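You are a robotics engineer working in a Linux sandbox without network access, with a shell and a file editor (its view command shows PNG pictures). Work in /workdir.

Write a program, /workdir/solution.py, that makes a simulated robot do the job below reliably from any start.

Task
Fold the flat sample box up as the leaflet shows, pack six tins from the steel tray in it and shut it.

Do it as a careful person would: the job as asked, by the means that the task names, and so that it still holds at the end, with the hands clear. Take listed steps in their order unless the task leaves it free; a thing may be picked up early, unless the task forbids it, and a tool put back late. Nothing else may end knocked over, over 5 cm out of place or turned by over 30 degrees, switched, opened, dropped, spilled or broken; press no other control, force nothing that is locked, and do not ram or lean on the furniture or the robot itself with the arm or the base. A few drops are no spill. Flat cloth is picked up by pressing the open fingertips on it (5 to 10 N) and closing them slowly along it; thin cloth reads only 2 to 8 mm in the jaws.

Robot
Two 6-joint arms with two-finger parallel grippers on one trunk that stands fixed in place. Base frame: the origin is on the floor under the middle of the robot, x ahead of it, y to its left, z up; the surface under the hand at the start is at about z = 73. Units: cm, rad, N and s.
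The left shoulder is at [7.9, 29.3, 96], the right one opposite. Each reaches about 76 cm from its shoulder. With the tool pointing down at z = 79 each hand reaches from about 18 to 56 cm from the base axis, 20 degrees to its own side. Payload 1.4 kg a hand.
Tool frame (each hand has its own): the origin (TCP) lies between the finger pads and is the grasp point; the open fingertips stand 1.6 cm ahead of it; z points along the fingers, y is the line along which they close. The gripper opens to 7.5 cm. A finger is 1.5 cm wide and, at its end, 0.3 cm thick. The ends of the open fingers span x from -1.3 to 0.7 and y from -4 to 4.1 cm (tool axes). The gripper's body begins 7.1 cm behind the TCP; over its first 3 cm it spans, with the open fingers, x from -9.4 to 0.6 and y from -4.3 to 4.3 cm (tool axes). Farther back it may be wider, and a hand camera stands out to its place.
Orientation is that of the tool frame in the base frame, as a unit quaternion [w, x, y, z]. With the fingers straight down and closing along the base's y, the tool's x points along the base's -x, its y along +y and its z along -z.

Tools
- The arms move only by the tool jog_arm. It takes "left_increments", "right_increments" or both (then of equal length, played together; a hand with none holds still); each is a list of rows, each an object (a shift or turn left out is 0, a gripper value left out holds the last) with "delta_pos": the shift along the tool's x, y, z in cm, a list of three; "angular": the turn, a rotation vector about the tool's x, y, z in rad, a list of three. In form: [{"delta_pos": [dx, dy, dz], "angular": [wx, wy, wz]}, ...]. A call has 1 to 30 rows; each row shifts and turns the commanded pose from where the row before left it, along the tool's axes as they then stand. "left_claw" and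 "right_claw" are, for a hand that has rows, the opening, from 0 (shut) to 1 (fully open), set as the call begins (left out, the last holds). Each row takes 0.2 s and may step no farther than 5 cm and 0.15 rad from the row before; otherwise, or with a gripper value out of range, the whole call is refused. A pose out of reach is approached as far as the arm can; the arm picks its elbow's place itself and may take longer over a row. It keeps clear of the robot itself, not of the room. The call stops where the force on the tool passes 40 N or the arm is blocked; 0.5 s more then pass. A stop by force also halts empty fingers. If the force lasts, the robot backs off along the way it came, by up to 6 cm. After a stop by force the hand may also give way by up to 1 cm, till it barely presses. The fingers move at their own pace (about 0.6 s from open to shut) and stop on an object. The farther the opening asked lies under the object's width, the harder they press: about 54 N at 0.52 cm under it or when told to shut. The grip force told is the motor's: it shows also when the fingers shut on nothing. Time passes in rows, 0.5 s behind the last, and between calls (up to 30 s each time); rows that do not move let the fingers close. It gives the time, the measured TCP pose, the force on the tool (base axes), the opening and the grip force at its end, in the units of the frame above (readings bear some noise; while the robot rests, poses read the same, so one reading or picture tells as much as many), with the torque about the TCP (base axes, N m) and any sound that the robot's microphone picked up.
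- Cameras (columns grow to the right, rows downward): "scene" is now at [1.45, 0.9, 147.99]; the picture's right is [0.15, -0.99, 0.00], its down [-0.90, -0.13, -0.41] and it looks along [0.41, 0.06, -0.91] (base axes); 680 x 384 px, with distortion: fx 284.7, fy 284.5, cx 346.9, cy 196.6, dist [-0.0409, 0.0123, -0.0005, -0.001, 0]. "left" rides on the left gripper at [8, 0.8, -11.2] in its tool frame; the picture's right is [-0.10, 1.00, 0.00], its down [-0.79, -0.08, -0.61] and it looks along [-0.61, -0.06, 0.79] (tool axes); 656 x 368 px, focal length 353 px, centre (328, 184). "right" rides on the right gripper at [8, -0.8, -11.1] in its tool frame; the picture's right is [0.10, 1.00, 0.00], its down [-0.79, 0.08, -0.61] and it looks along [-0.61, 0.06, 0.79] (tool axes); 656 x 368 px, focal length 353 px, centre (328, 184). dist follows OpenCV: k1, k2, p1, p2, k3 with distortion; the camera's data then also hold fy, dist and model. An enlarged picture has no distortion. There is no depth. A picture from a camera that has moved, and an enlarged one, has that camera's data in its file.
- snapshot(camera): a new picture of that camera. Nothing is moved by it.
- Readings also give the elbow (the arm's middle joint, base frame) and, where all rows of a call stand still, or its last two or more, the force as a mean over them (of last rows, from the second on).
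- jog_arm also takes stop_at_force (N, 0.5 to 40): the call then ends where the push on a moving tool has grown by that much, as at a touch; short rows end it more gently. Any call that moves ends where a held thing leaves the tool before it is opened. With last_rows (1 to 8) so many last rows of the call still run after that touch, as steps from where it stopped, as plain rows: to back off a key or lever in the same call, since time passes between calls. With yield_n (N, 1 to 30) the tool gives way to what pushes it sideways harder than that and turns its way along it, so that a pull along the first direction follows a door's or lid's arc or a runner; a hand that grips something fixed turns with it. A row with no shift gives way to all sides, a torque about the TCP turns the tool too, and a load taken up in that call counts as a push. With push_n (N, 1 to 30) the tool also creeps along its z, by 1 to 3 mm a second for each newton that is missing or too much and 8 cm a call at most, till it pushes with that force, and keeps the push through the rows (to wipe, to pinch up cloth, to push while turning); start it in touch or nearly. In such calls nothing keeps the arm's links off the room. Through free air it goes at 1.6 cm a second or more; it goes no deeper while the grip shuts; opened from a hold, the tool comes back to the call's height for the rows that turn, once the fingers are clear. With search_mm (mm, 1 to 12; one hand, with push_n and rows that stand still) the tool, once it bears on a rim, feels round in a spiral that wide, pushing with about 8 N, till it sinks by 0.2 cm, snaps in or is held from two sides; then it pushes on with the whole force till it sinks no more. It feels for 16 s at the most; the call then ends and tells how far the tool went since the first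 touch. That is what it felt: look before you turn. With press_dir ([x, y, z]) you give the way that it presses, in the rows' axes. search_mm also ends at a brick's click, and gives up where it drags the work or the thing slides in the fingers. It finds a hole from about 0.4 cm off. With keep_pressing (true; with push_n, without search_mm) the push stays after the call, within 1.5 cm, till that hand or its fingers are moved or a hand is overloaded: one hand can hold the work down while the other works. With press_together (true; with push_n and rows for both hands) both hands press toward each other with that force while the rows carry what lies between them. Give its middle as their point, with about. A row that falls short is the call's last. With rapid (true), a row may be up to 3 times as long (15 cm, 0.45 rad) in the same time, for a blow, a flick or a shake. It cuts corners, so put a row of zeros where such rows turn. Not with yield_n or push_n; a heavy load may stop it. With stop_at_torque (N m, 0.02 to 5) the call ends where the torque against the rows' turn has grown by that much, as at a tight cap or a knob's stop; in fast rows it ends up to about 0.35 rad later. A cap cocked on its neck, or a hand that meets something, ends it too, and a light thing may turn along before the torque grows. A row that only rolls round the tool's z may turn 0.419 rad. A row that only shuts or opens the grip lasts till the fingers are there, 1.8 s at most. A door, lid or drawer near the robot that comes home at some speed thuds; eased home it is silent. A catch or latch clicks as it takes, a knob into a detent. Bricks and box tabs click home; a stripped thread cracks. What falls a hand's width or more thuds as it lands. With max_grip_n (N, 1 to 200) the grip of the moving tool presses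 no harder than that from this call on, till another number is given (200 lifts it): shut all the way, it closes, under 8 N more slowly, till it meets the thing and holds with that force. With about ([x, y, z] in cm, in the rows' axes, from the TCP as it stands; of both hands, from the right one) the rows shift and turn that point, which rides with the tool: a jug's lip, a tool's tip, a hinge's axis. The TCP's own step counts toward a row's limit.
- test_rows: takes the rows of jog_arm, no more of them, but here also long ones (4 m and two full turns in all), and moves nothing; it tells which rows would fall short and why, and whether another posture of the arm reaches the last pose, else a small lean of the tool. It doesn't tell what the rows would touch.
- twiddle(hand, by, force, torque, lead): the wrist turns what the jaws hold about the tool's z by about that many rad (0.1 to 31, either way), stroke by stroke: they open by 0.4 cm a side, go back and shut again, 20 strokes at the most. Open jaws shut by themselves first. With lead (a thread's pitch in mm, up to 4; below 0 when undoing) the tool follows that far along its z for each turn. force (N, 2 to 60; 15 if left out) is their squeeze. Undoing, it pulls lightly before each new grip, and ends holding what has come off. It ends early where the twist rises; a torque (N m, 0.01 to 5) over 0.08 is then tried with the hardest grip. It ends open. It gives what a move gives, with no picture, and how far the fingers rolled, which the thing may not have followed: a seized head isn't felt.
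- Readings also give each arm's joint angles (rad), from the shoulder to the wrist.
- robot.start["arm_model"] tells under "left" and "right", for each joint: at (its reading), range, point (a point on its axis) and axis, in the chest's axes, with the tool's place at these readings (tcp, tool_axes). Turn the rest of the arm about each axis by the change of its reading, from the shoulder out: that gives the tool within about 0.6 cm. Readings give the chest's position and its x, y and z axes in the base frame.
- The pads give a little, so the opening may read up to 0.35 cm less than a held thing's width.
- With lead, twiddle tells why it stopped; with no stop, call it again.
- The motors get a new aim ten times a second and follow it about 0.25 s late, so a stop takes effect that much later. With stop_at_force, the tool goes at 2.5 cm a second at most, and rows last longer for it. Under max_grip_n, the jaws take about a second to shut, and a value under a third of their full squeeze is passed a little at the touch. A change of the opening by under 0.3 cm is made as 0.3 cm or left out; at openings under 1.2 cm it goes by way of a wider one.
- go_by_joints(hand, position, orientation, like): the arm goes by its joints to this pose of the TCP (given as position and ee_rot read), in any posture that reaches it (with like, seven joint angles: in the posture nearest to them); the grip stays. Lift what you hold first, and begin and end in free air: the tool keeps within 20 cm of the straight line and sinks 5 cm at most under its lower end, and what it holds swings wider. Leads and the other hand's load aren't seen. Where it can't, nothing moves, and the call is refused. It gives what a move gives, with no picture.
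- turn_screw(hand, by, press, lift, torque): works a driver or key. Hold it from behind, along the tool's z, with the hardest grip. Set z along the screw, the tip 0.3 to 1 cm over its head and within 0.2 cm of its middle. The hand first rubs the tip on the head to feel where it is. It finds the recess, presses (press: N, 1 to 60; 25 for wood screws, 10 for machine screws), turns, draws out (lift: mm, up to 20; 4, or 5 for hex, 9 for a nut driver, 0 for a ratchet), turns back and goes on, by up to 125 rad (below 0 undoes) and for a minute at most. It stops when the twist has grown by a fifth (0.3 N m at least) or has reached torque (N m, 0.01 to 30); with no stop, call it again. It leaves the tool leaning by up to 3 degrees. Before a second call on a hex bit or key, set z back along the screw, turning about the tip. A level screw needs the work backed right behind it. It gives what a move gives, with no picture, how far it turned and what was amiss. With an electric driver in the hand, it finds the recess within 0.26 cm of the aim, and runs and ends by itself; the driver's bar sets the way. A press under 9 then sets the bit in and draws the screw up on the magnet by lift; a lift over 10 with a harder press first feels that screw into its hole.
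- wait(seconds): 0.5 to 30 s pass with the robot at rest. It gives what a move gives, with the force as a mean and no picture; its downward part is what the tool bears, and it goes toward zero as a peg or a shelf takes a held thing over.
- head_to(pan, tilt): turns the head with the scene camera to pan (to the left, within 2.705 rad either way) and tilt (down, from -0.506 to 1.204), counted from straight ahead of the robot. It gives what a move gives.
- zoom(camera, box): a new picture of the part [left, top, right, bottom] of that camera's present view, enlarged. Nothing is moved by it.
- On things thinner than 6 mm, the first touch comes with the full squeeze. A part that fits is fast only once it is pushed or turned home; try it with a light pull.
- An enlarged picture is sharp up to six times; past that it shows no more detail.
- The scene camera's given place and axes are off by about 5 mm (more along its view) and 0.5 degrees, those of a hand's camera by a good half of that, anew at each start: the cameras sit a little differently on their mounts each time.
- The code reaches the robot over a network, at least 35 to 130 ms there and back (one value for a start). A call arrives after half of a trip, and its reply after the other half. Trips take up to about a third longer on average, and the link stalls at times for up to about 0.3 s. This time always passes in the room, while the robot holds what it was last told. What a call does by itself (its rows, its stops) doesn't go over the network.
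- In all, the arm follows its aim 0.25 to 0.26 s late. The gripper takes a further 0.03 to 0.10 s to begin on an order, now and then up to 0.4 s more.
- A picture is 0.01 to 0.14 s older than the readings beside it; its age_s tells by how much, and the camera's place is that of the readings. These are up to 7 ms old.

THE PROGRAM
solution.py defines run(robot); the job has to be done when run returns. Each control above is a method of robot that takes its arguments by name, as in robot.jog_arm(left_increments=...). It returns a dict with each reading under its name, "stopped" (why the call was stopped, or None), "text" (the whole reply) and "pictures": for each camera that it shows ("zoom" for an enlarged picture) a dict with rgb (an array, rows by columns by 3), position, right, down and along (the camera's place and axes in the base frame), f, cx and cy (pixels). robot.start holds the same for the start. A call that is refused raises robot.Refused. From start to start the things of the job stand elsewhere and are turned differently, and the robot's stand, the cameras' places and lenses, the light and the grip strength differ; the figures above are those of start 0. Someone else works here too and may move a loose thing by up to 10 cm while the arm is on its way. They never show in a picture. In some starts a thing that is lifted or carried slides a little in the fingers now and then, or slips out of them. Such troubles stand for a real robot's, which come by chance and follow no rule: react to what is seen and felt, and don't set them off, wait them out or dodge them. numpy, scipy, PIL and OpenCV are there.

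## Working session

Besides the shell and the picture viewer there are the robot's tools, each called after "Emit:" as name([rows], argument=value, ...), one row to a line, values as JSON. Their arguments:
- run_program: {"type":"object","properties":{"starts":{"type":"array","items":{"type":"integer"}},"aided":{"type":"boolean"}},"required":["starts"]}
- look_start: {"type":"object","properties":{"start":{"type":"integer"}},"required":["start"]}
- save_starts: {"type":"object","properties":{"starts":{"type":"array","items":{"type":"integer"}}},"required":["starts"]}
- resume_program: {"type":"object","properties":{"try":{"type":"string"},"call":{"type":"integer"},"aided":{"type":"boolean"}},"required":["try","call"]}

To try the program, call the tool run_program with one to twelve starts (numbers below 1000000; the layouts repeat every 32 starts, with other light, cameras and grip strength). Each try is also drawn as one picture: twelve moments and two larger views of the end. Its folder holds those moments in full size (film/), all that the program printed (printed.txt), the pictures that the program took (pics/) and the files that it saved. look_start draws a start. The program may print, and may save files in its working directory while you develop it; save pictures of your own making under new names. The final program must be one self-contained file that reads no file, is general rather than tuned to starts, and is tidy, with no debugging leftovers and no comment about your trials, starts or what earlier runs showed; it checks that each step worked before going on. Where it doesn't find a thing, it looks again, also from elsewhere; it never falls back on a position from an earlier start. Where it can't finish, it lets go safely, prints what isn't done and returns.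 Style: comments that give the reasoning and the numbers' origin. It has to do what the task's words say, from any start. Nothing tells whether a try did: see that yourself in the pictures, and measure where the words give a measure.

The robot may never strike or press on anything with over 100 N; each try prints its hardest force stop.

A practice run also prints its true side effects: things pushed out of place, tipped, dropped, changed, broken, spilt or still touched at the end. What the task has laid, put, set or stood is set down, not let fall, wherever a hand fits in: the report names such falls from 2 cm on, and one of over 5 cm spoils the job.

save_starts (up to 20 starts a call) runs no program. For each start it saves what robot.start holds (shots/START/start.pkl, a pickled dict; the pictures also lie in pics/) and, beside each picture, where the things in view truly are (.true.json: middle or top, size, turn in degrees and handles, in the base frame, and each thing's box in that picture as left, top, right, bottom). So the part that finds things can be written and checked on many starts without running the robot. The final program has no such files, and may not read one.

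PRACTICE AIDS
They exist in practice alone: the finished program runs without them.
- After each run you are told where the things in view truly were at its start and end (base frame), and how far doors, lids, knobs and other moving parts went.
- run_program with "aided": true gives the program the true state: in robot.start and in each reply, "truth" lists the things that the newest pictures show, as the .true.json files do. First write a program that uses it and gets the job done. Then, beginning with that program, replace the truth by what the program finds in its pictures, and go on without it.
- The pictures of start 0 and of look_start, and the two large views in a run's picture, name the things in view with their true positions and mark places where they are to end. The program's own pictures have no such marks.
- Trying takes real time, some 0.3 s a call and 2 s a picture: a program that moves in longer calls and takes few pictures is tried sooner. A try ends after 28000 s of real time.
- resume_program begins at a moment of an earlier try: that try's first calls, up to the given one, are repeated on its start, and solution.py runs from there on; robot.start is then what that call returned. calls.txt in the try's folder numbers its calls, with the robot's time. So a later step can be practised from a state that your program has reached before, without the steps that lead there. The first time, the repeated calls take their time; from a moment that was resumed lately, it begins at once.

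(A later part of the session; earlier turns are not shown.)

```bash
cd /workdir; cat dev/lab2.py dev/g.sh dev/mk.sh dev/res.py dev/rp.py dev/cyc.py dev/stop.py; ls runs/058_start12 runs/058_start12/film | head -60
```

```text
import pickle,time,base64,zlib,traceback
np.set_printoptions(precision=2,suppress=True,linewidth=250)
SHORT={'right side':'near','left side':'far','right front ear':'near front ear','right back ear':'near back ear','left front ear':'far front ear','left back ear':'far back ear','front wall':'front','wall top':'rim','inner wall':'inner','back wall':'back','lid':'lid','lid flap':'flap','right lid wing':'near wing','left lid wing':'far wing'}
LOG=open('log.txt','w');NC=[0];SNAP={};LOOKS=[];TRUTH={};T0=time.time();STEP=[0]
def log(*a): print(NC[0],*a,file=LOG,flush=True)
def ff(v,n=1): return ','.join('%.*f'%(n,x) for x in np.ravel(v))
def sh(k): return k.replace(' front ear','F').replace(' back ear','B').replace(' wing','W')
def wrap(cls,name):
    def deco(f):
        old=getattr(cls,name);setattr(cls,name,lambda s,*a,**k:f(old,s,*a,**k))
    return deco
def state(s): return {k:v for k,v in s.__dict__.items() if k not in('robot','last','first_sight') and not callable(v)}
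@wrap(Rig,'call')
def _(old,s,name,**kw):
    try: r=old(s,name,**kw)
    finally: NC[0]+=1
    if r.get('truth') and r.get('pictures'):
        tr=r['truth'];TRUTH['a']={SHORT.get(t['name'][16:],t['name']):t['now'] for t in tr if 'now' in t}
        for t in tr:
            if t['name']=='flat sample box': TRUTH['b']=[*t['centre'][:2],(t['yaw']+360)%360-180]
    ex=[l for l in r['text'].split('\n') if l and not l.startswith(('left_','right_','chest','head','t:')) and 'allow a turn' not in l and 'so far' not in l]
    if ex and (name=='jog_arm' or 'heard' in r['text']): log('TEXT',ex)
    return r
@wrap(Rig,'play')
def _(old,s,paths,speed,**kw):
    try: return old(s,paths,speed,**kw)
    finally:
        for h in paths:
            r=s.last;B=s.world.box();T=inverse(B)@s.world.tool(h);R=B[:3,:3]
            log(h[0],'tip',ff(apply(T,TIP*Z)),'z',ff(T[:3,2],2),'e',ff((read_pose(r,h)[:3,3]-s.aim[h][:3,3])@R),'F',ff(np.array(r[h+'_wrist_force'])@R,0),'M',ff(np.array(r[h+'_moment'])@R,2),'w',r[h+'_grip_width'],round(r[h+'_gripper_force']))
FITS=[]
@wrap(World,'fit')
def _(old,s,*a,**k):
    f=old(s,*a,**k);FITS.append(f);return f
@wrap(Eyes,'masked')
def _(old,s,camera,picture):
    LOOKS.append((NC[0],camera,{k:v for k,v in picture.items() if k!='rgb'},pickle.dumps(state(s)),dict(TRUTH)));return old(s,camera,picture)
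def tell(s,tag):
    w=s.world;a=w.angles();t=TRUTH.get('a',{});f=[f for f in FITS if f.world is w] or FITS[-1:]
    rv=[g.score for g in FITS if f and g.differs(f[-1])]
    log(tag,*['%s%d/%d w%d/%d s%d%s'%('' if f.good else 'BAD ',len(f.found),len(f.expected),f.wrong,f.card,f.score,' r%d'%max(rv) if rv else '') for f in f[-1:]],'box',ff(w.x[SLOT['box']][[0,1,5]]),ff(TRUTH.get('b',[])),
        ' '.join('%s=%.0f%s'%(sh(k),a[k],'/%.0f'%t[k] if k in t else '') for k in a if abs(a[k])>1.5 or abs(t.get(k,0))>1.5));FITS.clear()
def told(name,tag):
    @wrap(Eyes,name)
    def _(old,s,*a,**k):
        if FITS and name=='place_box': tell(s,'UNSURE')
        try: return old(s,*a,**k)
        finally:
            if FITS: tell(s,tag+' '+(a[0][0] if isinstance(a[0],str) else ''))
told('check','check');told('look','LOOK');told('place_box','SURVEY');told('calibrate','CAL')
@wrap(Eyes,'count_tins')
def _(old,s,*a):
    n=old(s,*a);r=s.room
    log('TINS',n,'edge %.1f'%r.edge,'tray',None if r.tray is None else ff([*r.tray[:2,3],deg(yaw_of(r.tray))%180],0),'stand',[ff([*k.outline.min(0),*k.outline.max(0)],0) for k in r.standing],'loose',len(r.loose),'packed',[ff(p[:2]) for p in r.packed]);return n
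def say(p):
    if isinstance(p,Pinch): return '%s %s along %s flip %d skew %d back %.1f top %.0f'%(p.name,p.hand,p.along,p.flip,p.skew,p.back,p.top)
    if isinstance(p,Push): return '%s m%.1f z %s'%(p.hand,p.merit,ff(p.poses[1][:3,2]))
    if isinstance(p,np.ndarray): return 'at '+ff(p[:3,3],0)+' z '+ff(p[:3,2]) if p.ndim==2 else ff(p)
    if isinstance(p,list): return ' '.join('%s:%s'%(ff(q[0][:2],0),''.join(sorted({k[0][0] for k in q[1]}))) for q in p)
    return ' | '.join(map(say,p)) if isinstance(p,tuple) else str(p)
@wrap(Hands,'arrange')
def _(old,s,planner):
    p=old(s,planner);log('PLAN',say(p));return p
for nm in('drag','slide'):
    @wrap(Hands,nm)
    def _(old,s,h,p,goal,nm=nm):
        log('PLAN',nm,h,say(p),'to',ff([*goal[:2,3],deg(yaw_of(goal))]));return old(s,h,p,goal)
@wrap(Packer,'take_tin')
def _(old,s,tin,h,pick):
    log('PLAN take',h,ff(tin),'z',ff(pick[:3,2],2),'y',ff(pick[:3,1],2));r=old(s,tin,h,pick);log('TAKEN',ff(r,2));return r
@wrap(Packer,'tins_near')
def _(old,s,view,middle,reach):
    r=old(s,view,middle,reach);log('SEEN',reach,[ff((a-middle)[:2],2) for a in r]);return r
@wrap(Packer,'set_tin')
def _(old,s,h,inside,spot,place):
    log('PLAN set',h,ff(spot),'z',ff(place[:3,2],2),'y',ff(place[:3,1],2));old(s,h,inside,spot,place);log('SET',ff(s.room.packed[-1],2))
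@wrap(Job,'pursue')
def _(old,s,what,attempt,*a):
    def att():
        SNAP[NC[0]]=pickle.dumps((state(s),what,s.first_sight and s.room.edge));log('STEP',what,'t=%d real=%d'%(s.last['t'],time.time()-T0))
        if len(SNAP)%5==0: dump()
        try: attempt()
        except Trouble as e: log('TROUBLE',e,[f.name for f in traceback.extract_tb(e.__traceback__) if f.name not in('_','<lambda>','att')]);raise
    if STOP and what.startswith(STOP): raise Unfinished('stop')
    return old(s,what,att,*a)
STOP=None
def dump(): pickle.dump(SNAP,open('snap.pkl','wb'));pickle.dump(LOOKS,open('looks.pkl','wb'))
for c in (World,Room,Slab,Drum): c.__module__='solmod'
import sys,types
sys.modules['solmod']=types.ModuleType('solmod');sys.modules['solmod'].__dict__.update(World=World,Room=Room,Slab=Slab,Drum=Drum)
_run=run
def run(robot):
    if 'RESUME' in globals():
        d,what,edge=pickle.loads(zlib.decompress(base64.b64decode(RESUME[1])));NC[0]=RESUME[0]
        @wrap(Job,'__init__')
        def _(old,s,robot): old(s,robot);s.__dict__.update(d);s.first_sight=True
        @wrap(Job,'steps')
        def _(old,s):
            st=old(s);s.first_sight=None;return st[[x[0] for x in st].index(what):]
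        globals()['find_table_edge']=lambda *a:edge
    try: _run(robot)
    finally: log('END real=%d'%(time.time()-T0));dump()
#!/bin/bash
# dev/g.sh RUN [from] [to] [regex]
d=$(ls -d /workdir/runs/$1* | tail -1); awk -v a=${2:-0} -v b=${3:-99999} '$1>=a&&$1<=b' $d/log.txt | grep -E "${4:-PLAN|LOOK|SURVEY|UNSURE|TEXT|TROUBLE|CAL|BAD|TINS|END}" | cut -c1-${W:-220}
#!/bin/bash
# dev build: dev/mk.sh [extra files]; final: dev/mk.sh final
cd /workdir
if [ "$1" = final ]; then cat dev/src/*.py > solution.py; else cat dev/src/*.py dev/lab2.py $(for e in "$@"; do echo dev/$e.py; done) > solution.py; fi
python3 -c "import ast;ast.parse(open('solution.py').read())"; python3 -m pyflakes solution.py 2>/dev/null | head
# python3 dev/res.py run call -> dev/resume.py
import pickle,sys,glob,zlib,base64
d=pickle.load(open(glob.glob('/workdir/runs/%s*/snap.pkl'%sys.argv[1])[0],'rb'))[int(sys.argv[2])]
open('/workdir/dev/resume.py','w').write('RESUME=(%s,%r)\n'%(sys.argv[2],base64.b64encode(zlib.compress(d))))
# replay looks: from rp import *; L=looks('055'); s,view=at(L,call)
import sys,os,pickle,glob,time,json
os.makedirs('/tmp/rp',exist_ok=True);os.chdir('/tmp/rp')
exec(''.join(open(f).read() for f in sorted(glob.glob('/workdir/dev/src/*.py')))+open('/workdir/dev/lab2.py').read())
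from PIL import Image
def looks(run):
    d=sorted(glob.glob('/workdir/runs/%s*'%run))[-1];L=pickle.load(open(d+'/looks.pkl','rb'))
    P=[f for f in sorted(glob.glob(d+'/pics/*.png'),key=lambda f:int(os.path.basename(f).split('_')[0])) if not os.path.basename(f).startswith('000')][-len(L):]
    return {l[0]:(f,*l[1:]) for l,f in zip(L,P)}
def at(L,n):
    f,cam,meta,st,tr=L[n];s=Job.__new__(Job);s.__dict__.update(pickle.loads(st));s.truth=tr
    return s,s.masked(cam,dict(meta,rgb=np.array(Image.open(f).convert('RGB'))))
def draw(w,view,name=None):
    im=np.clip(255*(view.rgb/255)**0.7,0,255).astype(np.uint8)[:,:,::-1].copy()
    idx,px,n=visible_cuts(view,w.camera(view),w.frames())
    o=find_edges(view,px,n,np.full(len(px),3.))
    for p,k in zip(px,o): cv2.circle(im,(int(round(p[0])),int(round(p[1]))),1,(0,0,255) if not abs(k)<1.5 else (255,255,0),-1)
    im[view.hidden>0]//=2
    if name: cv2.imwrite(name,im)
    return im
def tile(ims,name='/tmp/v.png',cols=2):
    ims=[cv2.resize(i,(656,368)) if i.shape[:2]!=(368,656) else i for i in ims];ims+=[0*ims[0]]*(-len(ims)%cols)
    cv2.imwrite(name,np.vstack([np.hstack(ims[k:k+cols]) for k in range(0,len(ims),cols)]))
def fs(f): return '%s %d/%d w%d/%d s%d'%(f.good,len(f.found),len(f.expected),f.wrong,f.card,f.score)
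import sys,glob,re
for r in sys.argv[2:]:
  for d in sorted(glob.glob('/workdir/runs/%s*'%r)):
    on=0;print(d[14:])
    for l in open(d+'/log.txt'):
        t=l.split()
        if len(t)>3 and t[1]=='PLAN':
            on=re.search(sys.argv[1],l) and 'back' in t[-4:]
            if on: print('\n',t[0],*t[2:-10],t[-3],t[-1],end=': ');g=0;nm=t[2]+('W' if 'wing' in l else '')
        elif on and len(t)>14 and t[2]=='tip':
            F=[float(x) for x in t[8+1].split(',')]
            if F[2]>14 or float(t[-1])>3: print('[%s w%.1f g%s F%d,%d]'%(t[3].split(',')[0 if nm[0] in 'n' or nm[:3]=='far' else 1],float(t[-2]),t[-1],F[0],F[2]),end='')
        elif on and len(t)>1 and t[1] in('LOOK','SURVEY'): print(' =>',*[x for x in t if x.startswith(nm+'=')],end='');on=0
    print()
STOP='folding the far back'
runs/058_start12:
calls.txt
film
film.png
log.txt
looks.pkl
pics
printed.txt
snap.pkl
solution.py

runs/058_start12/film:
00_0s.png
01_47s.png
02_113s.png
03_184s.png
04_285s.png
05_425s.png
06_603s.png
07_708s.png
08_791s.png
09_803s.png
10_826s.png
11_836s.png
```

```bash
cd /workdir; cat dev/src/e_zroom.py dev/src/d_arm.py
```

```text
# ---------------------------------------------------------------- keeping clear
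def finger_section(z):
    """A finger's slanted edge (x) and its thickness at this z."""
    zs, slanted, _, thick = np.array(FINGER[::-1]).T
    return np.interp(z, zs, slanted), np.interp(z, zs, thick)


def build_balls():
    """Balls that cover the hand: x, y, z, radius, room to keep, and which jaw carries them (or 0)."""
    balls = []
    for z in (1.45, 0.9, 0.3, -0.4, -1.2, -2.1, -3.1, -4.3, -5.6):
        slanted, thick = finger_section(z)
        radius = thick / 2
        for x in np.linspace(slanted + radius, 0.7 - radius, 2 + int((0.7 - slanted) / max(1.0, thick))):
            balls += [(x, side * radius, z, radius, 0.25 + 0.05 * (1.6 - z), side) for side in (1, -1)]
    balls += [(x, y, -8.3, 1.9, 0.8, 0) for x in (-7.6, -5.3, -3.1, -0.9) for y in (-3, 0, 3)]
    balls += [(-4.4, 0, -12.5, 3.4, 1.2, 0), (-4.4, 0, -16.6, 4.3, 1.5, 0), (8.1, 0, -12.4, 3.5, 1.2, 0),
              (1, 0, -13.5, 1.7, 1.2, 0), (4, 0, -13.5, 1.7, 1.2, 0)]
    return np.array(balls)


HAND_BALLS = build_balls()
LINK_RADII = np.array([6, 6, 6, 6.5, 5.5, 5, 5, 5, 5])
RADII = np.r_[HAND_BALLS[:, 3], LINK_RADII]
KEEP = np.r_[HAND_BALLS[:, 4], np.full(len(LINK_RADII), 1.5)]
ON_FINGER = np.r_[HAND_BALLS[:, 5] != 0, np.zeros(len(LINK_RADII), bool)]
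AT_TIP = np.r_[HAND_BALLS[:, 2] > 0, np.zeros(len(LINK_RADII), bool)]
ON_HAND = np.arange(len(RADII)) < len(HAND_BALLS)
# The robot stops its arms well short of each other and of its body; test_rows tells by how much.
APART = RADII + np.r_[np.where(HAND_BALLS[:-5, 5] != 0, 1.25, 1.5), 1.25, 3.5, 1, 1, 1, np.full(len(LINK_RADII), 2.1)]
BULKY = (RADII > 0.7) | (np.r_[HAND_BALLS[:, 2], LINK_RADII * 0] > 1)
PLATE_FRONT, PLATE_TOP = 16.5, 91  # of the plate that carries the arms
ROBOT_BODY = [Slab([(-20, -52), (PLATE_FRONT, -52), (PLATE_FRONT, 52), (-20, 52)], 82.5, PLATE_TOP),
              Slab([(-8, -8), (8, -8), (8, 8), (-8, 8)], 0, 160)]  # the trunk and the head's mast


def arm_balls(hand, poses, q, opening):
    """The centres of the balls that cover hand and arm, for any number of poses."""
    local = HAND_BALLS[:, :3] + np.outer(HAND_BALLS[:, 5], Y) * opening / 2
    on_hand = np.einsum("...ij,nj->...ni", poses[..., :3, :3], local) + poses[..., None, :3, 3]
    out = np.stack([np.cos(q[..., 0]), SIGN[hand] * np.sin(q[..., 0]), 0 * q[..., 0]], -1)
    shoulder = arm_base(hand) + SHOULDER_OUT * out + SHOULDER_Z * Z
    lean, slope = q[..., 1:2], q[..., 1:2] + q[..., 2:3] - FOREARM_BEND
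    elbow = shoulder + UPPER_ARM * (np.sin(lean) * out + np.cos(lean) * Z)
    wrist = elbow + FOREARM * (np.sin(slope) * out + np.cos(slope) * Z)
    links = [shoulder + t * (elbow - shoulder) for t in (0.25, 0.5, 0.75, 1)] + [elbow + t * (wrist - elbow) for t in np.linspace(0.2, 1, 5)]
    return np.concatenate([on_hand, np.stack(links, -2)], -2)


class Stage:
    """One moment of a move: the jaws' opening, the panels' places, what the fingers may touch, and the other arm's balls."""

    def __init__(self, opening, frames, touched=(), other=None):
        self.opening, self.frames, self.touched, self.other = opening, frames, touched, other


BEST_PLACE = (41, -21, 6)  # x, y and yaw at which the arms' kinematics allow every step


class Room:
    """The table's front edge and the things that stand about."""

    def __init__(self):
        self.put_edge(0)
        self.offsets = dict.fromkeys(HANDS, 0.0)  # of the arms' joints
        self.leniency = 0.0  # how much of the room to keep from the card is waived
        self.tray, self.tray_parts, self.standing = None, [], []
        self.loose = []  # the middles of the tins that are yet to be packed
        self.packed = []  # and of those that are, in the box frame

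    def put_edge(self, edge):
        self.edge, self.table = edge, Slab([(edge, -150), (200, -150), (200, 150), (edge, 150)], 0, TABLE_Z)

    def put_tray(self, pose):
        """The tray measures 24 by 16 cm, and its rim is 1.2 cm high."""
        def slab(x, y, height):
            return Slab(apply(pose, box_corners(x, y, (0,))[[0, 1, 3, 2]])[:, :2], TABLE_Z, TABLE_Z + height)

        self.tray, self.tray_parts = pose, [slab((-12, 12), (-8, 8), TRAY_FLOOR)]
        for s in (1, -1):
            self.tray_parts += [slab((11.6 * s, 12 * s), (-8, 8), 1.2), slab((-12, 12), (7.6 * s, 8 * s), 1.2)]

    def obstacles(self):
        return [*self.standing, *self.tray_parts, *map(Drum, self.loose)]

    def margin(self, frames):
        """By how much the box would lie safely on the table like this, and clear of the other things."""
        outline = place_cuts(frames, np.arange(0, len(CUT_PANEL), 4))[0]
        floor = apply(frames["floor"], [[0, 0, 0], [0, -6, 0]])  # the lid draws the weight 6 cm back
        return min(floor[0, 0] - self.edge - 6, floor[1, 0] - self.edge - 3, *(slab.distance(outline).min() for slab in self.obstacles()))

    def places(self, yaws):
        """Poses for the box on the table, beginning with those where both hands reach it best."""
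        grid = np.array(list(product(np.arange(36.5, 51, 1.5), np.arange(-31.5, 0, 1.5), yaws)))
        away = np.linalg.norm((grid - BEST_PLACE) / [2, 2.5, 9], axis=1)
        return [frame(rot(Z * rad(yaw)), [x, y, TABLE_Z]) for x, y, yaw in grid[np.argsort(away)]]

    def reach(self, hand, poses):
        return arm_angles(hand, poses, self.offsets[hand])

    def spare(self, hand, poses, stages):
        """For each candidate's poses (one per stage): the least room to spare, in cm.

        A twentieth of a radian to a joint's limit counts as a centimetre.
        """
        q, room = self.reach(hand, poses)
        steady = np.abs(np.diff(q, axis=1)).max((1, 2), initial=0) < 2.5
        spare = np.where(steady, 20 * room.min(1) - 1, -9.0)
        for k, stage in enumerate(stages):
            live = np.flatnonzero(spare > 0)
            balls = arm_balls(hand, poses[live, k], q[live, k], stage.opening)
            gaps = np.where(ON_FINGER & ("table" in stage.touched), 9, self.table.distance(balls))
            for slab in self.obstacles():
                gaps = np.minimum(gaps, slab.distance(balls))
            for middle in self.packed:
                gap = Drum(apply(stage.frames["floor"], middle)).distance(balls)
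                gaps = np.minimum(gaps, np.where(AT_TIP & ("tin" in stage.touched), 9, gap))
            for slab in ROBOT_BODY:
                gaps = np.minimum(gaps, np.where(ON_HAND, slab.distance(balls), 99))
            for name, panel in NET.items():
                gap = panel.distance(apply(inverse(stage.frames[name]), balls)) + self.leniency
                gaps = np.minimum(gaps, np.where(ON_FINGER & (name in stage.touched), 9, gap))
            spare[live] = np.minimum(spare[live], (gaps - RADII - KEEP).min(1))
            if stage.other is not None and len(live):
                theirs = stage.other.reshape(-1, len(RADII), 3)[:, BULKY]
                apart = cdist(balls[:, BULKY].reshape(-1, 3), theirs.reshape(-1, 3)) - np.tile(APART[BULKY], len(theirs))
                spare[live] = np.minimum(spare[live], (apart.min(1).reshape(len(live), -1) - APART[BULKY]).min(1))
        return spare


def leanings(tilts, bearings=12, rolls=12):
    """Tool orientations: each tilt from straight down, toward every bearing, at every roll."""
    down = np.diag([-1.0, 1, -1])
    return np.array([rot(rad(tilt) * np.array([np.cos(b), np.sin(b), 0])) @ rot(Z * roll) @ down
                     for tilt in tilts for b in np.linspace(0, 2 * np.pi, bearings if tilt else 1, endpoint=False)
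                     for roll in np.linspace(0, 2 * np.pi, rolls, endpoint=False)])


def slant(turns):
    return np.arccos(-turns[..., 2, 2].clip(-1, 1))


def frames_of(turns, places):
    poses = np.zeros(np.broadcast_shapes(turns.shape[:-2], np.shape(places)[:-1]) + (4, 4))
    poses[..., :3, :3], poses[..., :3, 3], poses[..., 3, 3] = turns, places, 1
    return poses


def finger_edges(opening, sides=(1, -1)):
    """Points along the four long edges of the fingers, in the tool frame."""
    z = np.arange(1.6, -6.2, -0.25)
    slanted, thick = finger_section(z)
    return np.vstack([np.column_stack([x, side * (opening / 2 + y), z])
                      for side in sides for x in (slanted, 0 * z + 0.7) for y in (0 * z, thick)])


def touching(turns, place, name, point, face, opening=0.0, sides=(1, -1)):
    """Tool poses with the fingertips at a point of a panel, drawn back till they just touch it.

    Place is the panel's frame, and face is 1 for its upper face and -1 for its underside.
    Also gives how far up the finger the touch may come, if angles are off by 5 degrees.
    """
    tip = np.array([0, np.mean(sides) * (opening / 2 + 0.14), TIP])
    local = finger_edges(opening, sides) - tip
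    edges = local @ np.swapaxes(place[:3, :3].T @ turns, 1, 2) + [*point, 0]
    depths = np.where(NET[name].outside(edges) < 0, -face * edges[..., 2], -9)
    up = -local[(depths - 0.09 * local[:, 2]).argmax(1), 2]
    seat = np.array([*point, CARD * (face > 0)]) + np.outer(face * np.maximum(depths.max(1), 0), Z)
    return frames_of(turns, apply(place, seat) - turns @ tip), up


# ---------------------------------------------------------------- the arms
# Link sizes (cm) and joint ranges (rad) are those of robot.start["arm_model"].
# The left arm is the mirror image of the right one.
SIGN = {"left": -1, "right": 1}
SHOULDER_OUT, SHOULDER_Z, UPPER_ARM, FOREARM, FOREARM_BEND, WRIST_LINK = 2.0, 96.0, 26.4, 25.22, 0.2403, 7.39
WRIST_TO_TCP = np.array([4.41, 0.0, 16.63])
JOINT_LOW = np.array([-2.583, -1.536, 0.035, -1.536, 0.035, -2.059])
JOINT_HIGH = np.array([3.019, 2.059, 3.054, 1.536, 3.107, 2.059])


def arm_base(hand):
    return np.array([6.0, -30.0 * SIGN[hand], 0.0])


def arm_chain(hand, q):
    """The tool's pose for six joint angles, and each joint's point and axis."""
    s = SIGN[hand]
    plane = rot(Z * s * q[0])
    out, across = plane[:, 0], plane[:, 1]
    points = [arm_base(hand), arm_base(hand) + SHOULDER_OUT * out + SHOULDER_Z * Z]
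    for length, slope in ((UPPER_ARM, q[1]), (FOREARM, q[1] + q[2] - FOREARM_BEND), (WRIST_LINK, sum(q[1:4]))):
        points.append(points[-1] + length * (np.sin(slope) * out + np.cos(slope) * Z))
    wrist = plane @ rot(Y * sum(q[1:4])) @ rot(X * s * (q[4] - np.pi / 2))
    r = wrist @ rot(Z * s * q[5])
    joint_axes = [s * Z, across, across, across, s * wrist[:, 0], s * wrist[:, 2]]
    return frame(r, points[-1] + r @ WRIST_TO_TCP), np.array(points + points[-1:]), np.array(joint_axes)


def arm_angles(hand, poses, offset=0.0):
    """Elbow-up joint angles for tool poses (any number), and the room left to the nearest joint limit.

    The limits also hold for the joints' readings, which are less than the angles by the offset.
    """
    s = SIGN[hand]
    r = poses[..., :3, :3]
    wrist = poses[..., :3, 3] - r @ WRIST_TO_TCP - arm_base(hand)
    bearing = np.arctan2(wrist[..., 1], wrist[..., 0])
    c, n = np.cos(bearing)[..., None], np.sin(bearing)[..., None]
    out, across = c * r[..., 0, :] + n * r[..., 1, :], c * r[..., 1, :] - n * r[..., 0, :]
    pitch = np.arctan2(out[..., 2], r[..., 2, 2]) % (2 * np.pi)
    far = np.hypot(wrist[..., 0], wrist[..., 1]) - SHOULDER_OUT - WRIST_LINK * np.sin(pitch)
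    up = wrist[..., 2] - SHOULDER_Z - WRIST_LINK * np.cos(pitch)
    cosine = (far ** 2 + up ** 2 - UPPER_ARM ** 2 - FOREARM ** 2) / (2 * UPPER_ARM * FOREARM)
    bend = np.arccos(np.clip(cosine, -1, 1))
    lean = np.arctan2(far, up) - np.arctan2(FOREARM * np.sin(bend), UPPER_ARM + FOREARM * np.cos(bend))
    q = np.stack([s * bearing, lean, bend + FOREARM_BEND, pitch - lean - bend - FOREARM_BEND,
                  np.pi / 2 - s * np.arcsin(np.clip(across[..., 2], -1, 1)),
                  s * np.arctan2(across[..., 0], across[..., 1])], -1)
    room = np.minimum(q - JOINT_LOW - np.maximum(offset, 0), JOINT_HIGH + np.minimum(offset, 0) - q).min(-1)
    return q, np.minimum(room, np.where(cosine < 1, 0.5 * bend - 0.1, -0.1 - 3 * (cosine - 1)))


# The hand in its tool frame, from the robot's description and its outline in the
# hand cameras. A finger's cross sections: z, x from, x to, thickness.
FINGER = ((1.6, -0.6, 0.7, 0.28), (-1.4, -4.1, 0.7, 0.8), (-6.2, -9.4, 0.7, 2.5))
TIP, OPEN = 1.6, 7.5  # the fingertips' lead over the TCP, and the widest opening


def box_corners(x, y, z):
    return np.array([[a, b, c] for a in x for b in y for c in z], float)


def finger_pieces(opening):
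    """The corners of each finger's two convex halves."""
    pieces = []
    for side in (1, -1):
        rings = [box_corners((x0, x1), side * (opening / 2 + np.array([0, thick])), (z,)) for z, x0, x1, thick in FINGER]
        pieces += [np.vstack(rings[:2]), np.vstack(rings[1:])]
    return pieces


def hand_pieces(opening):
    half = max(4.6, opening / 2 + 2.6)
    return finger_pieces(opening) + [box_corners((-9.4, 0.9), (-half, half), (-6.4, -10.1))]


WRIST_PIECES = [box_corners((-7.6, -1.2), (-3.2, 3.2), (-10, -20)),  # the gripper's motor
                box_corners((5.5, 10.8), (-3, 3), (-10, -14.8)),  # the camera
                box_corners((-2, 7), (-1.3, 1.3), (-12, -15))]  # its stalk


def link_piece(a, b, radius):
    return np.vstack([p + box_corners(*[(-radius, radius)] * 3) * 0.85 for p in (a, b)])


def arm_pieces(hand, q, opening):
    """Convex pieces that cover the whole arm, in the base frame."""
    tool, points, _ = arm_chain(hand, q)
    links = [link_piece(a, b, r) for a, b, r in zip(points[1:4], points[2:5], (6, 5, 4.5))]
    return [apply(tool, piece) for piece in hand_pieces(opening) + WRIST_PIECES] + links


def sag(hand, q):
    """How far the joints give under the arm's weight, beyond their mean (degrees).

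    Hand-camera views of a known object give 0.25 and 0.6 degrees per N m at the
    elbow and the wrist; the masses (kg) need only be rough for that.
    """
    tool, points, joint_axes = arm_chain(hand, q)
    loads = ((1.0, (points[2] + points[3]) / 2), (0.4, points[4]), (0.8, apply(tool, [-3.5, 0, -10])))
    torque = [sum(0.0981 * m * joint_axes[j] @ np.cross(at - points[j], -Z) for m, at in loads[j - 2:]) for j in (2, 3)]
    return np.array([0, 0, 0.25 * (torque[0] - 4.0), 0.6 * (torque[1] - 0.7), 0, 0])
```

```bash
cd /workdir; W=200 dev/g.sh 058_start12 300 420 . | grep -v '^[0-9]* [lr] tip' ; echo; W=200 dev/g.sh 058_start12 378 410 .
```

```text
305 UNSURE 57/59 w15/348 s47 r50 box 38.6,-21.5,13.9 39.1,-21.8,11.0 far=84 farF=78 farB=82/82 near=82/82 nearF=-6 nearB=81/80
306 SURVEY  275/279 w35/914 s256 r234 box 38.2,-22.0,10.4 39.1,-21.8,11.0 far=83 farF=78 farB=82/82 near=82/82 nearF=81 nearB=81/80
307 TINS 6 edge 28.8 tray 52,15,12 stand ['69,-51,92,-0'] loose 6 packed []
307 STEP doubling the front wall t=516 real=873
307 PLAN rim right along -2.7 flip 1 skew 0 back 1.8 top 41
309 check r 34/36 w4/213 s29 box 38.1,-21.6,10.0 39.1,-21.8,11.0 far=83/84 farF=78/77 farB=82 near=82/82 nearF=83/80 nearB=80/80
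320 LOOK r 48/49 w3/269 s48 box 38.2,-22.2,10.3 39.3,-22.7,11.0 rim=7/9 inner=3/0 far=84/84 farF=78/77 farB=82 near=82/82 nearF=83/80 nearB=80/80
320 STEP doubling the front wall t=540 real=905
320 PLAN rim right along -2.7 flip 1 skew 0 back 1.8 top 52
322 check r 50/51 w4/223 s46 box 38.2,-22.2,10.3 39.3,-22.7,11.0 rim=7/9 inner=3/0 far=84/84 farF=78/77 farB=82 near=82/82 nearF=83/80 nearB=80/80
333 LOOK r 50/50 w5/277 s50 box 38.2,-22.6,10.3 39.4,-22.9,11.0 rim=10/12 inner=4/0 far=83/84 farF=78/77 farB=82 near=82/82 nearF=83/80 nearB=80/80
333 STEP doubling the front wall t=559 real=937
333 PLAN rim right along -2.7 flip 1 skew 0 back 1.7 top 70
335 check r 50/50 w5/221 s47 box 38.2,-22.5,10.5 39.4,-22.9,11.0 rim=10/12 inner=3/0 far=83/84 farF=78/77 farB=82 near=83/82 nearF=83/80 nearB=80/80
343 LOOK r 48/49 w3/270 s47 box 38.4,-22.9,10.4 39.4,-23.3,11.0 rim=16/17 inner=4/1 far=84/84 farF=78/76 farB=82 near=83/82 nearF=83/80 nearB=80/80
343 STEP doubling the front wall t=572 real=960
343 PLAN left m0.5 z 0.0,-0.7,-0.7 | at -2,-5,2 z 0.0,-0.0,-1.0
345 check r 59/64 w5/342 s51 box 38.4,-24.0,10.8 39.4,-23.3,11.0 rim=16 inner=4 far=85/84 farF=78/76 farB=82/81 near=84/82 nearF=83/80 nearB=80/80
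351 check l 68/75 w7/216 s58 box 38.3,-23.7,9.7 39.4,-23.3,11.0 rim=16/17 inner=4/1 far=85/84 farF=79 farB=82/81 near=84/82 nearF=83 nearB=80/80
360 LOOK l 49/52 w12/181 s43 r19 box 38.4,-23.5,8.8 39.4,-23.4,11.0 front=40/40 rim=19/19 inner=6/3 far=83/80 farF=79 farB=81/81 near=84/79 nearF=83 nearB=80/80
360 STEP doubling the front wall t=596 real=1007
360 PLAN right m0.4 z -0.0,-0.4,-0.9
364 check r 73/75 w4/322 s68 box 38.1,-23.3,9.9 39.4,-23.3,11.0 front=40/40 rim=19/19 inner=6/3 far=81/80 farF=80/77 farB=81/81 near=84/79 nearF=83/82 nearB=80
371 LOOK r 50/52 w8/295 s44 r16 box 38.1,-23.1,9.8 39.1,-23.0,10.0 front=41/36 rim=32/44 inner=8/4 far=80/80 farF=80/77 farB=82/81 near=84/79 nearF=83/82 nearB=80
371 STEP doubling the front wall t=618 real=1046
371 PLAN right m0.4 z 0.0,-0.2,-1.0
373 check r 41/46 w6/295 s33 box 37.9,-23.2,9.8 39.1,-23.0,10.0 front=39/36 rim=33/44 inner=9/4 far=79/80 farF=80/77 farB=83/81 near=84/79 nearF=83/82 nearB=80
380 LOOK r 55/57 w6/299 s50 r31 box 37.7,-22.9,10.0 39.0,-22.9,10.0 front=39/33 rim=33/47 inner=9/4 far=78/80 farF=80/77 farB=83/80 near=84/79 nearF=83/82 nearB=80
380 STEP doubling the front wall t=631 real=1067
380 PLAN left m-0.2 z 0.2,-0.7,-0.7 | at -2,-5,2 z 0.2,0.1,-1.0
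382 check r 87/92 w8/444 s77 box 38.0,-23.3,10.4 39.0,-22.9,10.0 front=36/33 rim=36 inner=12 far=79/80 farF=76/77 farB=81/80 near=83/79 nearF=83/82 nearB=79/80
389 check l 54/56 w11/142 s46 box 37.8,-23.5,9.3 39.0,-22.9,10.0 front=36/33 rim=36/47 inner=12/4 far=79/80 farF=75 farB=82/80 near=83/79 nearF=83 nearB=79/80
405 UNSURE BAD 9/62 w4/230 s-34 r-28 box 37.8,-23.5,9.3 37.9,-19.9,7.0 front=36 rim=36 inner=12 far=79 farF=75 farB=82/80 near=83/82 nearF=83 nearB=79/80
406 SURVEY  213/217 w29/784 s193 r183 box 37.1,-20.1,6.6 37.9,-19.9,7.0 front=51 rim=51 inner=49 far=87 farF=81 farB=81/80 near=82/82 nearF=86 nearB=80/80
407 TINS 6 edge 28.8 tray 52,15,12 stand ['69,-51,91,-0'] loose 6 packed []
407 STEP doubling the front wall t=671 real=1141
407 PLAN left m0.2 z 0.2,-0.7,-0.7 | at -2,-3,2 z 0.3,0.4,-0.9
409 check r 56/60 w26/330 s39 box 37.1,-20.2,7.2 37.9,-19.9,7.0 front=51/50 rim=51 inner=49/47 far=86/86 farF=83 farB=81/80 near=82/82 nearF=86/82 nearB=80/80
416 check l 30/35 w6/109 s22 box 36.8,-20.3,5.9 37.9,-19.9,7.0 front=51/50 rim=50/52 inner=48/47 far=87 farF=83 farB=81/80 near=82/82 nearF=86/82 nearB=80/80

378 r tip 0.2,12.0,5.9 z 0.00,-0.07,-1.00 e 0.3,0.0,0.3 F -0,1,0 M -0.03,0.01,0.01 w 2.03 0
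379 r tip 0.2,12.2,9.9 z -0.00,-0.08,-1.00 e 0.2,-0.1,0.0 F 1,-0,-3 M -0.01,-0.03,0.03 w 2.03 0
380 LOOK r 55/57 w6/299 s50 r31 box 37.7,-22.9,10.0 39.0,-22.9,10.0 front=39/33 rim=33/47 inner=9/4 far=78/80 farF=80/77 farB=83/80 near=84/79 nearF=83/82 nearB=80
380 STEP doubling the front wall t=631 real=1067
380 PLAN left m-0.2 z 0.2,-0.7,-0.7 | at -2,-5,2 z 0.2,0.1,-1.0
381 r tip -1.6,-4.7,3.6 z 0.24,0.08,-0.97 e 0.2,-0.0,0.2 F 3,1,-1 M -0.01,0.05,-0.06 w 0.0 3
382 check r 87/92 w8/444 s77 box 38.0,-23.3,10.4 39.0,-22.9,10.0 front=36/33 rim=36 inner=12 far=79/80 farF=76/77 farB=81/80 near=83/79 nearF=83/82 nearB=79/80
383 r tip -1.7,-4.7,1.3 z 0.25,0.08,-0.97 e 0.2,-0.0,0.4 F -1,1,3 M -0.03,0.06,-0.08 w 0.0 3
384 r tip -1.6,-4.6,0.7 z 0.25,0.08,-0.97 e 0.2,-0.0,0.3 F -1,-1,3 M 0.00,0.07,0.01 w 0.0 3
385 r tip -1.6,-4.7,0.6 z 0.25,0.08,-0.97 e 0.2,-0.1,0.4 F -1,0,5 M 0.02,0.11,-0.08 w 0.0 3
386 r tip -1.7,-4.7,0.5 z 0.24,0.09,-0.97 e 0.2,-0.0,0.5 F -0,-0,12 M 0.02,0.25,-0.01 w 0.0 3
387 r tip -1.8,-4.7,0.4 z 0.24,0.08,-0.97 e 1.9,0.2,1.1 F -1,-1,21 M 0.11,0.20,0.04 w 0.0 3
388 l tip -0.8,17.9,9.4 z 0.21,-0.65,-0.73 e -0.1,0.3,-0.0 F 0,0,2 M 0.10,0.01,0.02 w 4.45 0
389 check l 54/56 w11/142 s46 box 37.8,-23.5,9.3 39.0,-22.9,10.0 front=36/33 rim=36/47 inner=12/4 far=79/80 farF=75 farB=82/80 near=83/79 nearF=83 nearB=79/80
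390 l tip -0.2,15.6,4.8 z 0.20,-0.65,-0.73 e -0.2,0.2,-0.1 F -3,2,2 M 0.07,0.04,-0.03 w 4.45 0
391 l tip 0.0,9.8,5.8 z 0.21,-0.65,-0.73 e -0.1,0.2,-0.1 F -4,6,3 M -0.06,-0.07,-0.06 w 4.45 0
392 l tip -0.0,8.0,5.5 z 0.21,-0.66,-0.72 e -0.2,0.3,0.0 F -3,7,2 M -0.11,-0.04,-0.07 w 4.45 0
393 l tip -0.1,6.6,5.1 z 0.21,-0.63,-0.75 e -0.2,-0.2,0.4 F -0,2,3 M -0.12,0.01,-0.06 w 4.13 0
394 l tip -0.1,6.2,4.7 z 0.19,-0.51,-0.84 e -0.2,-0.6,1.3 F -4,12,13 M -0.45,-0.03,0.01 w 3.74 0
395 l tip -0.1,6.2,4.4 z 0.20,-0.50,-0.84 e -0.3,-0.9,1.9 F -3,16,21 M -0.66,-0.04,0.02 w 3.74 0
396 l tip -0.1,6.4,3.9 z 0.20,-0.30,-0.93 e -0.4,-1.2,2.4 F -2,8,29 M -0.65,-0.04,0.07 w 3.28 2
397 l tip 0.3,6.9,1.8 z 0.24,-0.11,-0.97 e -0.2,-1.1,1.3 F 1,-1,9 M -0.43,0.07,-0.05 w 2.41 1
398 r tip -1.4,-4.6,3.5 z 0.24,0.09,-0.97 e 0.1,-0.0,0.1 F 1,-1,-3 M -0.02,-0.03,-0.02 w 0.0 3
399 l tip 0.4,6.7,1.5 z 0.23,-0.15,-0.96 e 0.4,-0.5,0.0 F 5,-11,-1 M -0.15,-0.29,-0.00 w 1.53 45
400 l tip 0.1,7.2,1.3 z 0.22,-0.13,-0.97 e 0.1,-0.1,-0.1 F 2,-5,0 M -0.00,-0.03,0.03 w 3.03 2
401 l tip -1.2,8.2,6.8 z 0.21,-0.12,-0.97 e 0.0,0.2,-0.5 F -1,1,-2 M -0.05,-0.04,-0.05 w 3.02 2
403 l tip 2.5,62.2,24.2 z 0.01,0.01,-1.00 e 0.2,0.3,-0.2 F 4,1,1 M 0.02,-0.03,0.06 w 2.99 0
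404 r tip -9.3,-21.2,24.5 z 0.00,0.00,-1.00 e 0.1,0.1,0.0 F -0,1,-3 M 0.02,-0.04,-0.07 w 0.0 3
405 UNSURE BAD 9/62 w4/230 s-34 r-28 box 37.8,-23.5,9.3 37.9,-19.9,7.0 front=36 rim=36 inner=12 far=79 farF=75 farB=82/80 near=83/82 nearF=83 nearB=79/80
406 SURVEY  213/217 w29/784 s193 r183 box 37.1,-20.1,6.6 37.9,-19.9,7.0 front=51 rim=51 inner=49 far=87 farF=81 farB=81/80 near=82/82 nearF=86 nearB=80/80
407 TINS 6 edge 28.8 tray 52,15,12 stand ['69,-51,91,-0'] loose 6 packed []
407 STEP doubling the front wall t=671 real=1141
407 PLAN left m0.2 z 0.2,-0.7,-0.7 | at -2,-3,2 z 0.3,0.4,-0.9
408 r tip -1.6,-2.3,3.9 z 0.30,0.39,-0.87 e 0.2,-0.2,0.3 F 0,-1,2 M -0.04,0.03,0.03 w 0.0 3
409 check r 56/60 w26/330 s39 box 37.1,-20.2,7.2 37.9,-19.9,7.0 front=51/50 rim=51 inner=49/47 far=86/86 farF=83 farB=81/80 near=82/82 nearF=86/82 nearB=80/80
410 r tip -1.6,-2.2,1.4 z 0.31,0.39,-0.87 e 0.2,-0.1,0.3 F -0,1,4 M 0.01,0.08,-0.03 w 0.0 3
```

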